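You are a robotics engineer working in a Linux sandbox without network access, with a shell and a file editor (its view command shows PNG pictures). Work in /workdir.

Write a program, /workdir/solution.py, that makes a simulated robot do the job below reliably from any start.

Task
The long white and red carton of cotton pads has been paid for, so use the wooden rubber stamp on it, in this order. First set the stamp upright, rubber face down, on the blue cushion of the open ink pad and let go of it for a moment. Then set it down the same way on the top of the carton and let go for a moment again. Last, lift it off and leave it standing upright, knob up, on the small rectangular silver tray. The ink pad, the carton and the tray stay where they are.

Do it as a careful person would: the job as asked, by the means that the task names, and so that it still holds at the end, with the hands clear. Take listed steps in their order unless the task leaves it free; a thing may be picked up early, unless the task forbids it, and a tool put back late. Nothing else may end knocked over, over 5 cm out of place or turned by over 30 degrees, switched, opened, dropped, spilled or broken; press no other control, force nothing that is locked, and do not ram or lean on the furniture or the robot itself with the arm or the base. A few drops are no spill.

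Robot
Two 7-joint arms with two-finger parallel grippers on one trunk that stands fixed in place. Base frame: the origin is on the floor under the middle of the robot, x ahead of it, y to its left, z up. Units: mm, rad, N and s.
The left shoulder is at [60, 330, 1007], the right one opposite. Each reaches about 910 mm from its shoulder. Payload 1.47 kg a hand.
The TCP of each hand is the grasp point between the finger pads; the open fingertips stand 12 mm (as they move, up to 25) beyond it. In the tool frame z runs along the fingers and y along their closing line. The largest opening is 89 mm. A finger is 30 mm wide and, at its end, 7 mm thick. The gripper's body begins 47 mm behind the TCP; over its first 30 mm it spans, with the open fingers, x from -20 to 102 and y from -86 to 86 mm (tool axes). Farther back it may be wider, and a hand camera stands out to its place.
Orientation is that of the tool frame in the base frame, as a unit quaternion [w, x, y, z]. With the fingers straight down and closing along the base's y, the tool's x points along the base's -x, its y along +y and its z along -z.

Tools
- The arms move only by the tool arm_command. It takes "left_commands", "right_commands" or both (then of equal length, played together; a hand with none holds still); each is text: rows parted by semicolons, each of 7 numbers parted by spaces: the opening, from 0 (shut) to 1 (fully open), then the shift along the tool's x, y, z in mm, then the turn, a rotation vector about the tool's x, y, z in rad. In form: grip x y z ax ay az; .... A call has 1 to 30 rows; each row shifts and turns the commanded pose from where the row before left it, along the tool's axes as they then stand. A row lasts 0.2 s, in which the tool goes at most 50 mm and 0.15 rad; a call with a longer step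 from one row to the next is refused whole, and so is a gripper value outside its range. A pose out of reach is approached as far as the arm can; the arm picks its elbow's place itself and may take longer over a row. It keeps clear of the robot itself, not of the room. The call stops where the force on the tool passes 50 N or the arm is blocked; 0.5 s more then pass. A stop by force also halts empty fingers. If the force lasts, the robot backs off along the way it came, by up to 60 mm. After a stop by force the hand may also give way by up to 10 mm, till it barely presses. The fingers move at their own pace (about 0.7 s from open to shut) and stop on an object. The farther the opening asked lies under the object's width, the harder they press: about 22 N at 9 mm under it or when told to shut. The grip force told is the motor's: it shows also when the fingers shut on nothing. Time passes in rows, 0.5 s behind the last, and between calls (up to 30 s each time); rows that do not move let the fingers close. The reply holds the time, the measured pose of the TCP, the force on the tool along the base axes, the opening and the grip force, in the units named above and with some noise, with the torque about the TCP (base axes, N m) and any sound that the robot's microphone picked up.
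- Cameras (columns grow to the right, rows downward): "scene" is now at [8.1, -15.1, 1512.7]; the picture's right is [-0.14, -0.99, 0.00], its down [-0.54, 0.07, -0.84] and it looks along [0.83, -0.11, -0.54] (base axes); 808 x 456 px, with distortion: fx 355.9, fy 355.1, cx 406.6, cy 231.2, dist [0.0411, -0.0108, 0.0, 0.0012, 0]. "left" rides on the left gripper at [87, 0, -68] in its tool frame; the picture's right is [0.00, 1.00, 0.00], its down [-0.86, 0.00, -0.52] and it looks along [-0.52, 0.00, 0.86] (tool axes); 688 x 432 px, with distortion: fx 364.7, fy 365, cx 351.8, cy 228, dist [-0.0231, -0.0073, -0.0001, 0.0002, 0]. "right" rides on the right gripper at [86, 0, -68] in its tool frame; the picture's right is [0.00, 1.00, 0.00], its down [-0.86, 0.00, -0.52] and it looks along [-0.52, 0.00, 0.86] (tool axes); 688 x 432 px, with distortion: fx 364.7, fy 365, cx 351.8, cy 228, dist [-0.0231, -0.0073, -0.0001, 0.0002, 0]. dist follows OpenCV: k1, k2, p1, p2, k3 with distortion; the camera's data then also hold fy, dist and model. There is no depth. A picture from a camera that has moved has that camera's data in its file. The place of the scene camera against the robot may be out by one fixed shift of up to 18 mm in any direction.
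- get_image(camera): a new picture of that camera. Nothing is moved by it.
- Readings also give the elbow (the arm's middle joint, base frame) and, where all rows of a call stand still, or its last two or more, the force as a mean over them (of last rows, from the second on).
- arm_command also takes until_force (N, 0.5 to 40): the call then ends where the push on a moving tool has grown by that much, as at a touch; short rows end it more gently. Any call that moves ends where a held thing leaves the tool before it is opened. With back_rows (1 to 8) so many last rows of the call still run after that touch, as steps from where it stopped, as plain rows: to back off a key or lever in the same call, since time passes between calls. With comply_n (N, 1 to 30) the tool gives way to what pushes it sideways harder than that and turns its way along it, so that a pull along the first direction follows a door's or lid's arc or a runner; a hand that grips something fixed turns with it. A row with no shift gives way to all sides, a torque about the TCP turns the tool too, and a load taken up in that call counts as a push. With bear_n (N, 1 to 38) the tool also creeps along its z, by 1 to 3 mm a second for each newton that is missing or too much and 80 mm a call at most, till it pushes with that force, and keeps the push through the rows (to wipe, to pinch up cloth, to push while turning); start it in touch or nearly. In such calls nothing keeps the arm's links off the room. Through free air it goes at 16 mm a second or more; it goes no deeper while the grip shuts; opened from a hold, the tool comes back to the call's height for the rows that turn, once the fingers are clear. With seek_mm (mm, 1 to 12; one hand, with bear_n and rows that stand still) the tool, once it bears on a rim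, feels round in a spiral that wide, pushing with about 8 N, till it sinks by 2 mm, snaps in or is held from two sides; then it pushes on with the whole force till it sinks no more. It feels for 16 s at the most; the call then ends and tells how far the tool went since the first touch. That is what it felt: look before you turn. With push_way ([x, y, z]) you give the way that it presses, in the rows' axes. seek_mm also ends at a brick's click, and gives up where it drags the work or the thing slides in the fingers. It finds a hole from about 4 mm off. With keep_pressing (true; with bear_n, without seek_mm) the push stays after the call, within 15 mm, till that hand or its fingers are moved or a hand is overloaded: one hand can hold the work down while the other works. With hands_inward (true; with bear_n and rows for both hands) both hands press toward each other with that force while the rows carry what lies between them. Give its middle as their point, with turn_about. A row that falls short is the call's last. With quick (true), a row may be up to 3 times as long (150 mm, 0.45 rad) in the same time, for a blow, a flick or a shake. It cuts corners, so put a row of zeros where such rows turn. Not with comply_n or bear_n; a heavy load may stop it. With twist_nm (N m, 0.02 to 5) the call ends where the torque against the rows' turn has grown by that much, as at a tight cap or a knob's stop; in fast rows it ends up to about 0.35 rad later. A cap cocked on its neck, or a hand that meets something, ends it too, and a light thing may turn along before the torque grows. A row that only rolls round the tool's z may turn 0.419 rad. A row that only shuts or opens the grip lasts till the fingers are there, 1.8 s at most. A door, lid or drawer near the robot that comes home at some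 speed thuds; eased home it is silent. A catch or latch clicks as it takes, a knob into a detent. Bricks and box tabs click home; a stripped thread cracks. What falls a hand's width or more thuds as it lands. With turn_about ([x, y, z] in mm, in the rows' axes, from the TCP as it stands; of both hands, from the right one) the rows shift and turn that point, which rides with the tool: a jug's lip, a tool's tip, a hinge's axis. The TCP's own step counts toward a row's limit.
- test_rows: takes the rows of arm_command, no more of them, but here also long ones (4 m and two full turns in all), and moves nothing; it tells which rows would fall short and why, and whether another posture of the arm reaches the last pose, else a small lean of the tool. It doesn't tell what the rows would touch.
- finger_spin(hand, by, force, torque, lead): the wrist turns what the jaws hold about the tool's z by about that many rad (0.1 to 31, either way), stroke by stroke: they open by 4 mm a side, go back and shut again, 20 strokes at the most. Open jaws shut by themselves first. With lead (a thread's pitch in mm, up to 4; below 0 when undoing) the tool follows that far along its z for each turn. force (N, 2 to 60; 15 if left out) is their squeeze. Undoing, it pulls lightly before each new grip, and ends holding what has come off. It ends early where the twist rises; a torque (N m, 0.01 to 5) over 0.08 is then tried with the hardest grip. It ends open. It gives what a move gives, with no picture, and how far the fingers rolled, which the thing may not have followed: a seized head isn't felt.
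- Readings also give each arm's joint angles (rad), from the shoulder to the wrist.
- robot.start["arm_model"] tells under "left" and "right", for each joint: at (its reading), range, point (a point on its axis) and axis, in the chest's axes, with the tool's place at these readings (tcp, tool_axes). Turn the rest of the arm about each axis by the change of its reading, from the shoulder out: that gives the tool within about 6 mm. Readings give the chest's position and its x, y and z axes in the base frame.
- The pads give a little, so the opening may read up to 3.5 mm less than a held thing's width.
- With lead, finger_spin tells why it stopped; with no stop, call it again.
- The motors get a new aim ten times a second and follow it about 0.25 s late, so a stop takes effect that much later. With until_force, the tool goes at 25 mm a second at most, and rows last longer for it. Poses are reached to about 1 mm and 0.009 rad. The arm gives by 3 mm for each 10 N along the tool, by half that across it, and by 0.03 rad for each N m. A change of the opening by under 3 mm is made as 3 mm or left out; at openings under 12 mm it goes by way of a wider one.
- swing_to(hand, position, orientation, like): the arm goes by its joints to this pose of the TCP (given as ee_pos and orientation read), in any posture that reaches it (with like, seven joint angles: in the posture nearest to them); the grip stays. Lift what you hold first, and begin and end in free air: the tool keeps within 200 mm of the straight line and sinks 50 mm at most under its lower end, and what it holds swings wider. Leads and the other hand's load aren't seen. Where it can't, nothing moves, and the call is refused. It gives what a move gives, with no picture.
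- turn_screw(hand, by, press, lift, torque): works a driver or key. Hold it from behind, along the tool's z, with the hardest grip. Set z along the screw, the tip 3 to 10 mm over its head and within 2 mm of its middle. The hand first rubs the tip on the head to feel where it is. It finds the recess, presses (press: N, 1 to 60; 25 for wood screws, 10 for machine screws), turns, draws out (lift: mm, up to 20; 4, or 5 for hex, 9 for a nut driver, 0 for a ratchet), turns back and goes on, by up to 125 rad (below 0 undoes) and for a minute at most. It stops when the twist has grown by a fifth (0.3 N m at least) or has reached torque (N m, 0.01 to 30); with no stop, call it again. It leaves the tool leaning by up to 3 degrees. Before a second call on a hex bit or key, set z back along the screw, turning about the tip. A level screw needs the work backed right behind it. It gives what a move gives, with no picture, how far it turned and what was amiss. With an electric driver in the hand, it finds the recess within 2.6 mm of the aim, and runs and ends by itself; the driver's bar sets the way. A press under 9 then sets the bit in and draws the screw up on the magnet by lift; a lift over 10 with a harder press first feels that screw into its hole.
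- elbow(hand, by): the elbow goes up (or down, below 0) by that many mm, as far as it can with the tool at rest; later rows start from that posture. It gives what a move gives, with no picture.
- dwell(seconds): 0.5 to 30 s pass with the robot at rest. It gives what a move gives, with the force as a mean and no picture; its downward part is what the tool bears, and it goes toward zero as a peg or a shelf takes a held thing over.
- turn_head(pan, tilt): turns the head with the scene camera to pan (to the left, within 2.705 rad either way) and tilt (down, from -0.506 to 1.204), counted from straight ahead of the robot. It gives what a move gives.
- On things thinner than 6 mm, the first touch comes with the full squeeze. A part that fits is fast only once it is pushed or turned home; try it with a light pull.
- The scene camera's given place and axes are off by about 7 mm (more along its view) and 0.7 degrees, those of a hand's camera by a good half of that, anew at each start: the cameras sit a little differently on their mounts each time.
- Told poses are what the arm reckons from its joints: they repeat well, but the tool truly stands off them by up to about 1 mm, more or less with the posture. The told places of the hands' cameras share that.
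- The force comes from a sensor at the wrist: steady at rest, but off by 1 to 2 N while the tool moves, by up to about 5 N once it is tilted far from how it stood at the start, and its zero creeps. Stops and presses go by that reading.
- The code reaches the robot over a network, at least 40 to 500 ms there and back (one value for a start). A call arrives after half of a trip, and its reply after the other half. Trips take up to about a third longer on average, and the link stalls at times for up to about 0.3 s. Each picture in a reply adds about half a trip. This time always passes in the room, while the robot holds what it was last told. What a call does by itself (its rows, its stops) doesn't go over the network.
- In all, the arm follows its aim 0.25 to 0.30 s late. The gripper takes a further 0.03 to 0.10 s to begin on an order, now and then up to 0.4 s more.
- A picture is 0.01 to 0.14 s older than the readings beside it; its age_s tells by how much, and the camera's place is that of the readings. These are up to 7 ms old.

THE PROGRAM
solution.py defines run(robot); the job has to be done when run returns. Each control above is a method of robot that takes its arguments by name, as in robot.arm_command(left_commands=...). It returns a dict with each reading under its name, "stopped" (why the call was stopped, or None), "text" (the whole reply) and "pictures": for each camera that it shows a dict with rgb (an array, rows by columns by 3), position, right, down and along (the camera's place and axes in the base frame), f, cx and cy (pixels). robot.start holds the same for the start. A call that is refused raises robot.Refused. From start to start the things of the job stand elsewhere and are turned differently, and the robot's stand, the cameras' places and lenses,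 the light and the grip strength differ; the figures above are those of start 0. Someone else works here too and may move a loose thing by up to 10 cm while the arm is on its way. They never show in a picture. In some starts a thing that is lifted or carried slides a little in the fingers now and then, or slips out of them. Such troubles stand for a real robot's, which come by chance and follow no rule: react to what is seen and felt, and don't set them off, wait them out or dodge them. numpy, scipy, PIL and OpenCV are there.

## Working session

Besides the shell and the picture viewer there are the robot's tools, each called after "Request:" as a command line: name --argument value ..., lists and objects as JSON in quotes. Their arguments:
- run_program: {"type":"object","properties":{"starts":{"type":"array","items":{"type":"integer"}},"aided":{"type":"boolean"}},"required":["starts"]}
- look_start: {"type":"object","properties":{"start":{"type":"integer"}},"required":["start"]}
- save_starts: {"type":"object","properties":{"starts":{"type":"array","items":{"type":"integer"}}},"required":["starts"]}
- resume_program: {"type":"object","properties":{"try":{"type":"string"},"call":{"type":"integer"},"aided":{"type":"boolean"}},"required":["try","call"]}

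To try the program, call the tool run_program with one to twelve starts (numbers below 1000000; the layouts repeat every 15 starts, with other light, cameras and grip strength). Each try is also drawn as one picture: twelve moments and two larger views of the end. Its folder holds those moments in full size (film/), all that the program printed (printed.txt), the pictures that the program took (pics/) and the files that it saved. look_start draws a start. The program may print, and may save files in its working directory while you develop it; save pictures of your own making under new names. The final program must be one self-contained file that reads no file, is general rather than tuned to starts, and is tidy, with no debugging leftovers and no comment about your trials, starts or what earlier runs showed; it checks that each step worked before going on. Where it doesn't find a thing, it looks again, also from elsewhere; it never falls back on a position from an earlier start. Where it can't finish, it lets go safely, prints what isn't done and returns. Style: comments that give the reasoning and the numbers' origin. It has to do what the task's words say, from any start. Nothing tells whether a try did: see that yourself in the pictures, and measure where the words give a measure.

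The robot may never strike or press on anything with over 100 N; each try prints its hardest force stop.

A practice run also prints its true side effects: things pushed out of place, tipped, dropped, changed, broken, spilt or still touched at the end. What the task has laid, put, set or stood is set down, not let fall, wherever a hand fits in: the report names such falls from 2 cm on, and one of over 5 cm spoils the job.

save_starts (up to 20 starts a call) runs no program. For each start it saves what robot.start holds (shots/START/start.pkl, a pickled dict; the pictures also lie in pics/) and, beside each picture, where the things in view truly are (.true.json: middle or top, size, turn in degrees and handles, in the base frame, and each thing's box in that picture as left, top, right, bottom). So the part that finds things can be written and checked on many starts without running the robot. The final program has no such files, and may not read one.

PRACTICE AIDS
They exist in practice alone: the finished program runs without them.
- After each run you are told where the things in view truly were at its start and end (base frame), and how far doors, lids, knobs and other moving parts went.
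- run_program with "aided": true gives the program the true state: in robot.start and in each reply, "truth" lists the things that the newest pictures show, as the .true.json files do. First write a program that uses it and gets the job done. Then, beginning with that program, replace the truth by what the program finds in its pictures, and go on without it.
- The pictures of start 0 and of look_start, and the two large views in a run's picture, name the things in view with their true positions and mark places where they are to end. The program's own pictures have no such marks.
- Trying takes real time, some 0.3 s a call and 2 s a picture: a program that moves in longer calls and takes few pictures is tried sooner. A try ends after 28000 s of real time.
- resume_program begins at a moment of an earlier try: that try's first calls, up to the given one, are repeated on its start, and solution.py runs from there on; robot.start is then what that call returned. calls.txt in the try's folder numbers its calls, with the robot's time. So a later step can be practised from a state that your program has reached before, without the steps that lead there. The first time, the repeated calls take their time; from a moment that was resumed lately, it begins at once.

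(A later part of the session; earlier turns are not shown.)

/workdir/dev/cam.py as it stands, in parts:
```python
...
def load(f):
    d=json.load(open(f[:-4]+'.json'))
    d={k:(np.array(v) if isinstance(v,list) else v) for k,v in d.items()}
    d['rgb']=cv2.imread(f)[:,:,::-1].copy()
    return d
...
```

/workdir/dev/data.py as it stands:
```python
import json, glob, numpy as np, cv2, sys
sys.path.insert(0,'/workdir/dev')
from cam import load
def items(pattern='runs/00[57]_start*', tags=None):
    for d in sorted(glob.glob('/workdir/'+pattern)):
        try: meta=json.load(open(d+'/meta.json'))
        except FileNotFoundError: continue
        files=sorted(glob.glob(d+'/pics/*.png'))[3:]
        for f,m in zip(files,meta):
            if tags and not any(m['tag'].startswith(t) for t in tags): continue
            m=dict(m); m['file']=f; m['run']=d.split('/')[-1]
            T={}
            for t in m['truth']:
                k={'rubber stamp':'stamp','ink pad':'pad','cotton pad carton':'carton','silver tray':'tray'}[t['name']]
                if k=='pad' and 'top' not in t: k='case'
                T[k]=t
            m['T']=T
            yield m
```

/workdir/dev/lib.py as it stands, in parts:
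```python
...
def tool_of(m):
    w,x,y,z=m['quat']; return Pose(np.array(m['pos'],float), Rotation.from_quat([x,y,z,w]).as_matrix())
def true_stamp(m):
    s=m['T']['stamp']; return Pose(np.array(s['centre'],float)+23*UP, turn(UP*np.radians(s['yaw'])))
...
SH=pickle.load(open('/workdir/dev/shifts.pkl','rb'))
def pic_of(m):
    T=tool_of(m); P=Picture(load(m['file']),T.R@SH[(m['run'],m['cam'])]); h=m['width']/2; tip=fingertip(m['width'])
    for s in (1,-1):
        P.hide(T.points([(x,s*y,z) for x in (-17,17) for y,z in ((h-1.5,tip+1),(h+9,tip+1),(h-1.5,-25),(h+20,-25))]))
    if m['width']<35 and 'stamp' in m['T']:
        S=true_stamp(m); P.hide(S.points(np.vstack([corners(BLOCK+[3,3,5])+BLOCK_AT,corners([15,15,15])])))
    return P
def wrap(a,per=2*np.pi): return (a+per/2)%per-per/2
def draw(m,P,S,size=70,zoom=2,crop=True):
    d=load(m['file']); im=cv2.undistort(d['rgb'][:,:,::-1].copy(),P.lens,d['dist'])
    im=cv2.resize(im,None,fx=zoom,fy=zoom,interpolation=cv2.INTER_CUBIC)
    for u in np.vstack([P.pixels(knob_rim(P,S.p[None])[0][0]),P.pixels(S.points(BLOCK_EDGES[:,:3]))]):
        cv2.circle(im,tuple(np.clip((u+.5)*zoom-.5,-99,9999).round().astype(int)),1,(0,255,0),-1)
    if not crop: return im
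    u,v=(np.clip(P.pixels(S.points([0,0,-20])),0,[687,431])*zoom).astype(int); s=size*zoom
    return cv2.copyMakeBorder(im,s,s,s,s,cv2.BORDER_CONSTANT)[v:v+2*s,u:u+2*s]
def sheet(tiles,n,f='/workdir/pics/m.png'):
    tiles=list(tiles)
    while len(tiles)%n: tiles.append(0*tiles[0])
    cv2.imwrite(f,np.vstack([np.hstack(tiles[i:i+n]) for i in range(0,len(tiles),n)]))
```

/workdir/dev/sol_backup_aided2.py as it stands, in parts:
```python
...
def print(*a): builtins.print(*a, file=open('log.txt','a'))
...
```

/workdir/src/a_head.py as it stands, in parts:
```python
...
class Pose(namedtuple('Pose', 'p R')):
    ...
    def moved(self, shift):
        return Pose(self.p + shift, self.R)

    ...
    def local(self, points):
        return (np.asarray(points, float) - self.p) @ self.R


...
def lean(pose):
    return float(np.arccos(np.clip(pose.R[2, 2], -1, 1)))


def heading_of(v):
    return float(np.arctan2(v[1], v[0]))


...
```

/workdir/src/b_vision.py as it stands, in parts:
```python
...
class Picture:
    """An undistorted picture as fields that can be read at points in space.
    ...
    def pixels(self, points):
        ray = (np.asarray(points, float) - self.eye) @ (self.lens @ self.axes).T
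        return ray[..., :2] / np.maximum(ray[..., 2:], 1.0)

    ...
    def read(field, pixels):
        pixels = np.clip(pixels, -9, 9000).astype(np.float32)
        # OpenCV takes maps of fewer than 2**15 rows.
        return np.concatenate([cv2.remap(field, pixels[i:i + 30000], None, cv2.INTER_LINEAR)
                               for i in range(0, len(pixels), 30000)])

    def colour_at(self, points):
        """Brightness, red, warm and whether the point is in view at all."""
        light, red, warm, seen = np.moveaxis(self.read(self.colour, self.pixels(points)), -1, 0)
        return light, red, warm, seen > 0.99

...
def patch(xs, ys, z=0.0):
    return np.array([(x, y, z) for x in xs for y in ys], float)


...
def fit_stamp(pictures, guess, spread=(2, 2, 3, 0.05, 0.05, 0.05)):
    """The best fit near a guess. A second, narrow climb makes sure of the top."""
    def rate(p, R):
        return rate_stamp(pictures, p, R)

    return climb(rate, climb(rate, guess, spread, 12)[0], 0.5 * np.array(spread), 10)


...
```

```bash
cd /workdir; cat > dev/t15.py <<'EOF'
exec(open('/workdir/dev/lib.py').read())
E=[]; tiles=[]
for m in items(tags=['held','see','over','neck held','neck shown']):
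    if 'stamp' not in m['T']: continue
    s=m['T']['stamp']; T=tool_of(m)
    if m['width']<20 or m['force']<2: continue
    P=Picture(load(m['file']),T.R@SH[(m['run'],m['cam'])]); tr=true_stamp(m)
    f,v=fit_stamp([P],tr.moved(RANDOM.normal(size=3)*1.5),(3,3,3,.04,.04,.04))
    e=np.r_[T.local(f.p)-T.local(tr.p),np.degrees(wrap(heading_of(f.R[:,0])-heading_of(tr.R[:,0]),np.pi)),np.degrees(lean(f)),v]
    E.append(e); loc=T.local(tr.p)
    if s['tilt']>1 or (np.abs(loc).max()>3 and m['tag'][:4]!='neck') or np.abs(e[:3]).max()>4 or e[4]>8 or v<.2:
        print(m['run'],m['file'][-13:],m['tag'],'ball',np.round(loc),'tilt',s['tilt'],'w',m['width'],'|',np.round(e,1).tolist(),round(v,2)); tiles.append(cv2.resize(draw(m,P,f,110),(260,260),interpolation=cv2.INTER_AREA))
print(len(E),np.round(np.median(E,0),2),np.round(np.std(E,0),2),np.round(np.percentile(np.array(E)[:,5],[0,5,25]),2))
sheet(tiles[:24],6)
EOF
python dev/t15.py | tail -40
```

```text
007_start10 072_right.png neck held ball [29.  0. 10.] tilt 0 w 22.8 | [-1.2, 0.2, 3.3, -0.2, 4.2, 0.1] 0.15
007_start10 /088_left.png held ball [-7. -0. 15.] tilt 1 w 31.2 | [-0.6, 0.6, 0.6, 2.7, 2.3, 0.2] 0.23
007_start10 /091_left.png see tray ball [-6.  0. 16.] tilt 1 w 31.2 | [-0.9, -0.5, 0.3, -2.5, 1.1, 0.3] 0.29
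007_start10 /093_left.png over tray ball [-7. -1. 15.] tilt 1 w 31.2 | [-3.3, 0.1, 2.8, -1.7, 1.1, 0.3] 0.34
007_start11 049_right.png see carton ball [-0. -0. -1.] tilt 0 w 31.3 | [-12.3, -0.7, 13.3, -2.0, 4.5, 0.3] 0.35
007_start11 051_right.png over carton ball [-0.  1. -0.] tilt 1 w 31.3 | [-8.9, -2.6, 10.3, -0.7, 7.2, 0.3] 0.32
007_start11 071_right.png held ball [-11.  -2.  13.] tilt 5 w 30.8 | [-3.2, 2.8, 1.5, 1.6, 3.9, 0.3] 0.33
007_start11 074_right.png see tray ball [-11.  -3.  14.] tilt 6 w 30.8 | [-6.1, 3.1, 2.7, 0.2, 5.8, 0.3] 0.33
007_start11 076_right.png over tray ball [-11.  -1.  14.] tilt 5 w 30.8 | [-5.5, 1.8, 2.8, 3.1, 4.9, 0.4] 0.37
007_start12 /087_left.png held ball [-7. -1. 15.] tilt 0 w 31.3 | [-2.0, 1.0, 1.6, -2.4, 1.4, 0.3] 0.26
007_start12 /089_left.png see tray ball [-8.  0. 16.] tilt 0 w 31.3 | [-1.8, 0.3, 1.5, -2.1, 0.6, 0.3] 0.32
007_start12 /092_left.png over tray ball [-8.  0. 16.] tilt 1 w 31.3 | [-0.9, -0.4, 1.2, -1.6, 1.5, 0.4] 0.36
007_start13 020_right.png held ball [ 0.  1. -0.] tilt 0 w 30.8 | [-8.1, -2.7, 12.9, -0.2, 1.2, 0.4] 0.38
007_start13 024_right.png see pad ball [ 1.  0. -0.] tilt 0 w 30.8 | [-11.1, -1.8, 14.7, 0.4, 1.6, 0.4] 0.39
007_start13 026_right.png over pad ball [1. 0. 0.] tilt 0 w 30.8 | [-14.9, -2.2, 18.5, -0.4, 5.2, 0.4] 0.4
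007_start13 046_right.png held ball [-1. -1.  0.] tilt 0 w 30.8 | [-13.6, -1.1, 13.4, 2.3, 7.4, 0.5] 0.48
007_start13 049_right.png see carton ball [-0. -0. -1.] tilt 1 w 30.8 | [-10.1, 2.2, 10.9, 0.4, 4.4, 0.4] 0.36
007_start13 052_right.png over carton ball [-1.  1. -0.] tilt 0 w 30.8 | [-3.9, 2.6, 8.2, -1.0, 2.7, 0.4] 0.39
007_start13 071_right.png held ball [ 1.  0. -0.] tilt 0 w 30.5 | [-5.8, -1.7, 7.8, -1.3, 1.8, 0.4] 0.38
007_start13 073_right.png see tray ball [ 1.  0. -0.] tilt 1 w 30.5 | [-6.3, -3.6, 5.6, -3.1, 2.8, 0.2] 0.24
007_start13 076_right.png over tray ball [ 1. -0. -1.] tilt 1 w 30.5 | [-17.2, -0.1, 21.5, 3.4, 6.5, 0.3] 0.3
007_start14 070_right.png held ball [ 2.  1. -0.] tilt 1 w 30.4 | [-12.1, -3.6, 6.3, 1.2, 12.9, 0.4] 0.37
007_start20 021_right.png held ball [-1.  1.  1.] tilt 0 w 30.7 | [-7.7, -0.4, 8.1, -0.5, 3.6, 0.4] 0.41
007_start21 021_right.png held ball [-2.  0. 10.] tilt 0 w 30.8 | [-1.7, 0.3, 1.0, -0.0, 2.1, 0.5] 0.54
007_start22 /021_left.png held ball [-1. -0. -0.] tilt 2 w 30.8 | [-19.6, -3.2, 17.1, 1.9, 13.0, 0.4] 0.44
007_start22 /025_left.png see pad ball [-2. -0. -1.] tilt 1 w 30.8 | [-13.4, -1.4, 14.7, 0.1, 6.7, 0.4] 0.37
007_start22 /027_left.png over pad ball [-1.  0. -0.] tilt 1 w 30.8 | [-12.8, -1.0, 15.3, 0.8, 4.9, 0.4] 0.38
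007_start22 /048_left.png held ball [-0. -1. -1.] tilt 1 w 30.8 | [-5.3, 2.2, 9.3, 1.4, 4.6, 0.4] 0.38
007_start22 /052_left.png see carton ball [-0. -1. -0.] tilt 1 w 30.8 | [-5.0, 2.0, 8.3, 0.5, 4.3, 0.4] 0.38
007_start22 /054_left.png over carton ball [ 0. -1.  0.] tilt 1 w 30.8 | [-4.9, 1.8, 8.3, 1.6, 3.0, 0.4] 0.4
007_start22 /075_left.png held ball [-1. -1. -0.] tilt 0 w 30.8 | [-6.3, 2.1, 11.1, 1.6, 1.0, 0.3] 0.34
007_start22 /078_left.png see tray ball [-1.  0. -1.] tilt 4 w 30.8 | [-4.9, 1.4, 9.5, -0.6, 1.7, 0.3] 0.34
007_start22 /080_left.png over tray ball [-1.  1. -0.] tilt 4 w 30.8 | [-5.5, 1.1, 10.1, 0.0, 1.8, 0.4] 0.36
007_start23 050_right.png see carton ball [-1. -0. -1.] tilt 2 w 30.3 | [0.7, 1.6, 1.7, -1.0, 1.1, 0.4] 0.4
007_start23 052_right.png over carton ball [-2.  3.  0.] tilt 6 w 30.7 | [-9.2, -2.1, 8.0, 2.1, 10.0, 0.4] 0.44
007_start23 075_right.png see tray ball [-3. -0. -0.] tilt 2 w 30.7 | [-2.8, 0.7, 1.5, 1.8, 9.5, 0.3] 0.28
007_start23 077_right.png over tray ball [-3.  0. -2.] tilt 2 w 30.7 | [-5.1, -0.8, 3.3, -1.2, 6.5, 0.3] 0.34
007_start9 020_right.png held ball [-1.  1.  1.] tilt 0 w 30.8 | [-4.2, -3.5, 9.9, -0.3, 4.0, 0.3] 0.26
007_start9 047_right.png held ball [ 0.  1. -0.] tilt 0 w 30.8 | [-2.5, 2.7, 6.6, -1.1, 4.9, 0.3] 0.28
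127 [-3.17  0.05  2.32 -0.09  2.8   0.39] [4.39 1.39 4.72 1.86 2.41 0.1 ] [0.15 0.23 0.32]
```

View /workdir/pics/m.png

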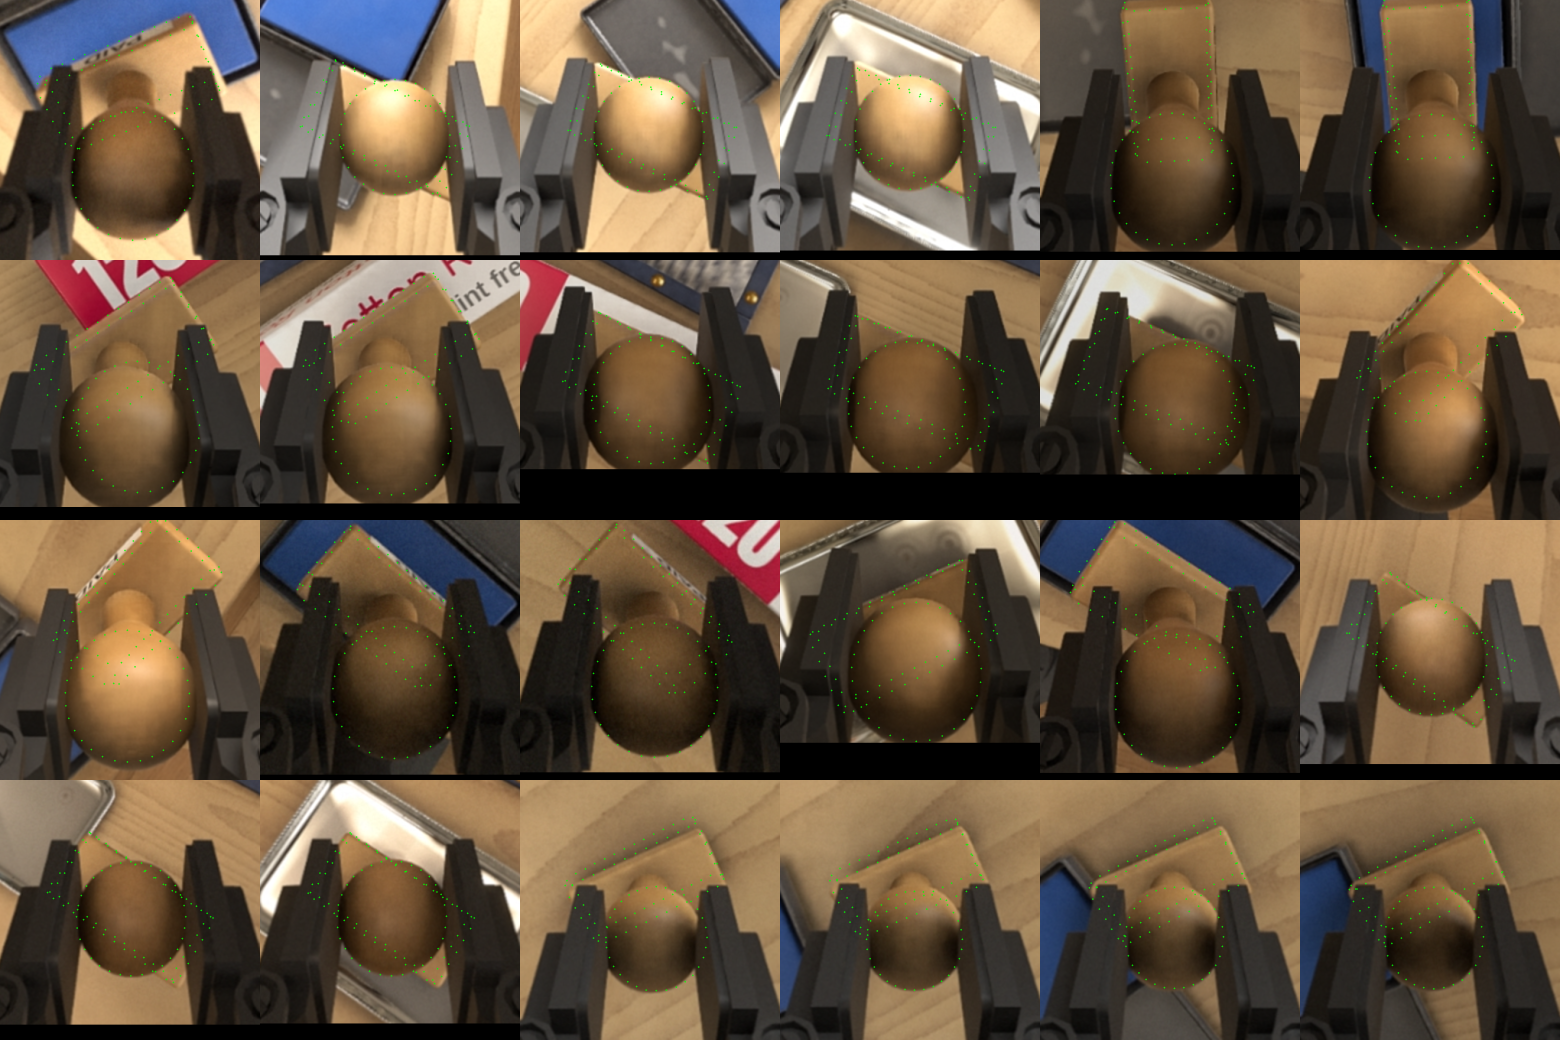

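```bash
cd /workdir; python - <<'EOF'
import json,glob,numpy as np
for s in range(15):
    T={}
    for f in glob.glob(f'shots/{s}/pics/*.true.json')+glob.glob(f'shots/{s}/*.true.json'):
        j=json.load(open(f)); j=j if isinstance(j,list) else j.get('things',j.get('truth'))
        for t in j: T[t['name']+('T' if 'top' in t else '')]=t
    def c(t): return np.array(t.get('centre',t.get('top')),float)
    job={k:c(t) for k,t in T.items() if k in('rubber stamp','ink padT','cotton pad carton','silver trayT')}
    out=[]
    for k,t in T.items():
        if k.startswith(('rubber stamp','ink pad','cotton','silver tray','silver display')) or 'size' not in t or len(t['size'])<3: continue
        top=c(t)[2]+t['size'][2]/2
        d,n=min((np.linalg.norm((c(t)-p)[:2]),n) for n,p in job.items())
        if top>850 and d<330: out.append(f'{k[:14]} top{top:.0f} {c(t)[:2].astype(int).tolist()} {d:.0f} from {n[:8]}')
    print(s,{k[:3]:v[:2].astype(int).tolist() for k,v in job.items()},out)
EOF
cat >> src/b_vision.py <<'EOF'


def table_front(pictures, table, nearest):
    """The x of the table's front edge: the clearest long line at the table's
    height between the robot and the nearest thing that stands on it."""
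    xs = np.arange(nearest - 300, nearest, 1.0)
    points = patch(xs, np.arange(-500, 500, 10.0), table).reshape(len(xs), -1, 3)
    step = 0
    for picture in pictures:
        (near, *_, near_seen), (far, *_, far_seen) = (picture.colour_at(points + [s, 0, 0]) for s in (-3, 3))
        step = step + (np.clip(far - near, -0.3, 0.3) * near_seen * far_seen).sum(1)
    return float(xs[np.abs(step).argmax()])
EOF
cat > dev/t16.py <<'EOF'
exec(open('/workdir/dev/lib.py').read())
runs={}
for m in items(tags=['survey']): runs.setdefault(m['run'],[]).append(m)
tiles=[]
for r,ms in runs.items():
    pics=[pic_of(m) for m in ms]; T={}
    for m in ms: T.update(m['T'])
    xs=[T[k].get('centre',T[k].get('top'))[0] for k in ('pad','carton','tray','stamp')]
    e=table_front(pics,803,min(xs)); print(r[4:],e,[x-e for x in xs],end='; ')
    im=load(ms[1]['file'])['rgb'][:,:,::-1].copy()
    for u in pics[1].pixels(patch([e],np.arange(-800,0,30),800)): cv2.circle(im,tuple(u.astype(int)),3,(0,255,0),-1)
    tiles.append(cv2.resize(im,None,fx=.36,fy=.36,interpolation=cv2.INTER_AREA))
sheet(tiles,6)
EOF
python dev/t16.py
```

```text
0 {'rub': [758, -297], 'ink': [694, -6], 'cot': [645, -417], 'sil': [772, 187]} []
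1 {'rub': [663, -254], 'ink': [628, -23], 'cot': [773, -473], 'sil': [719, 146]} []
2 {'rub': [541, 25], 'ink': [554, 209], 'cot': [717, -112]} []
3 {'rub': [556, -438], 'ink': [557, -204], 'cot': [647, -456], 'sil': [679, 232]} []
4 {'rub': [662, -235], 'ink': [702, 91], 'cot': [674, -477], 'sil': [714, 245]} []
5 {'rub': [659, -349], 'ink': [632, -47], 'cot': [665, -606], 'sil': [655, 117]} []
6 {'rub': [618, -351], 'ink': [577, -17], 'cot': [615, -565], 'sil': [618, 283]} []
7 {'rub': [596, 13], 'ink': [664, 284], 'cot': [626, -149], 'sil': [669, 450]} []
8 {'rub': [601, -294], 'ink': [630, -79], 'cot': [645, -587], 'sil': [667, 152]} []
9 {'rub': [697, -170], 'ink': [518, -113], 'cot': [682, -460], 'sil': [628, 391]} []
10 {'rub': [564, -261], 'ink': [616, -103], 'cot': [763, -605], 'sil': [645, 325]} []
11 {'rub': [614, -212], 'ink': [696, -61], 'cot': [768, -315], 'sil': [650, 189]} []
12 {'rub': [696, -108], 'ink': [552, -73], 'cot': [664, -509], 'sil': [633, 306]} []
13 {'rub': [710, -269], 'ink': [616, -10], 'cot': [629, -343], 'sil': [603, 181]} []
14 {'rub': [660, -169], 'ink': [539, -131], 'cot': [601, -404], 'sil': [644, 141]} []
start0 593.0 [101.0, 52.0, 179.0, 165.0]; start1 542.0 [86.0, 231.0, 177.0, 121.0]; start2 494.0 [60.0, 223.0, 188.0, 47.0]; start3 493.0 [64.0, 154.0, 186.0, 63.0]; start4 591.0 [111.0, 83.0, 123.0, 71.0]; start5 541.0 [91.0, 124.0, 114.0, 118.0]; start7 541.0 [123.0, 85.0, 128.0, 55.0]; start8 491.0 [139.0, 154.0, 176.0, 110.0]; start10 541.0 [75.0, 222.0, 104.0, 23.0]; start11 590.0 [106.0, 178.0, 60.0, 24.0]; start12 493.0 [59.0, 171.0, 140.0, 203.0]; start13 541.0 [75.0, 88.0, 62.0, 169.0]; start14 492.0 [47.0, 109.0, 152.0, 168.0]; start20 543.0 [89.0, 122.0, 112.0, 116.0]; start21 542.0 [35.0, 73.0, 76.0, 76.0]; start22 542.0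 [122.0, 84.0, 127.0, 54.0]; start23 493.0 [137.0, 152.0, 174.0, 108.0]; start9 491.0 [27.0, 191.0, 137.0, 206.0]; 
```

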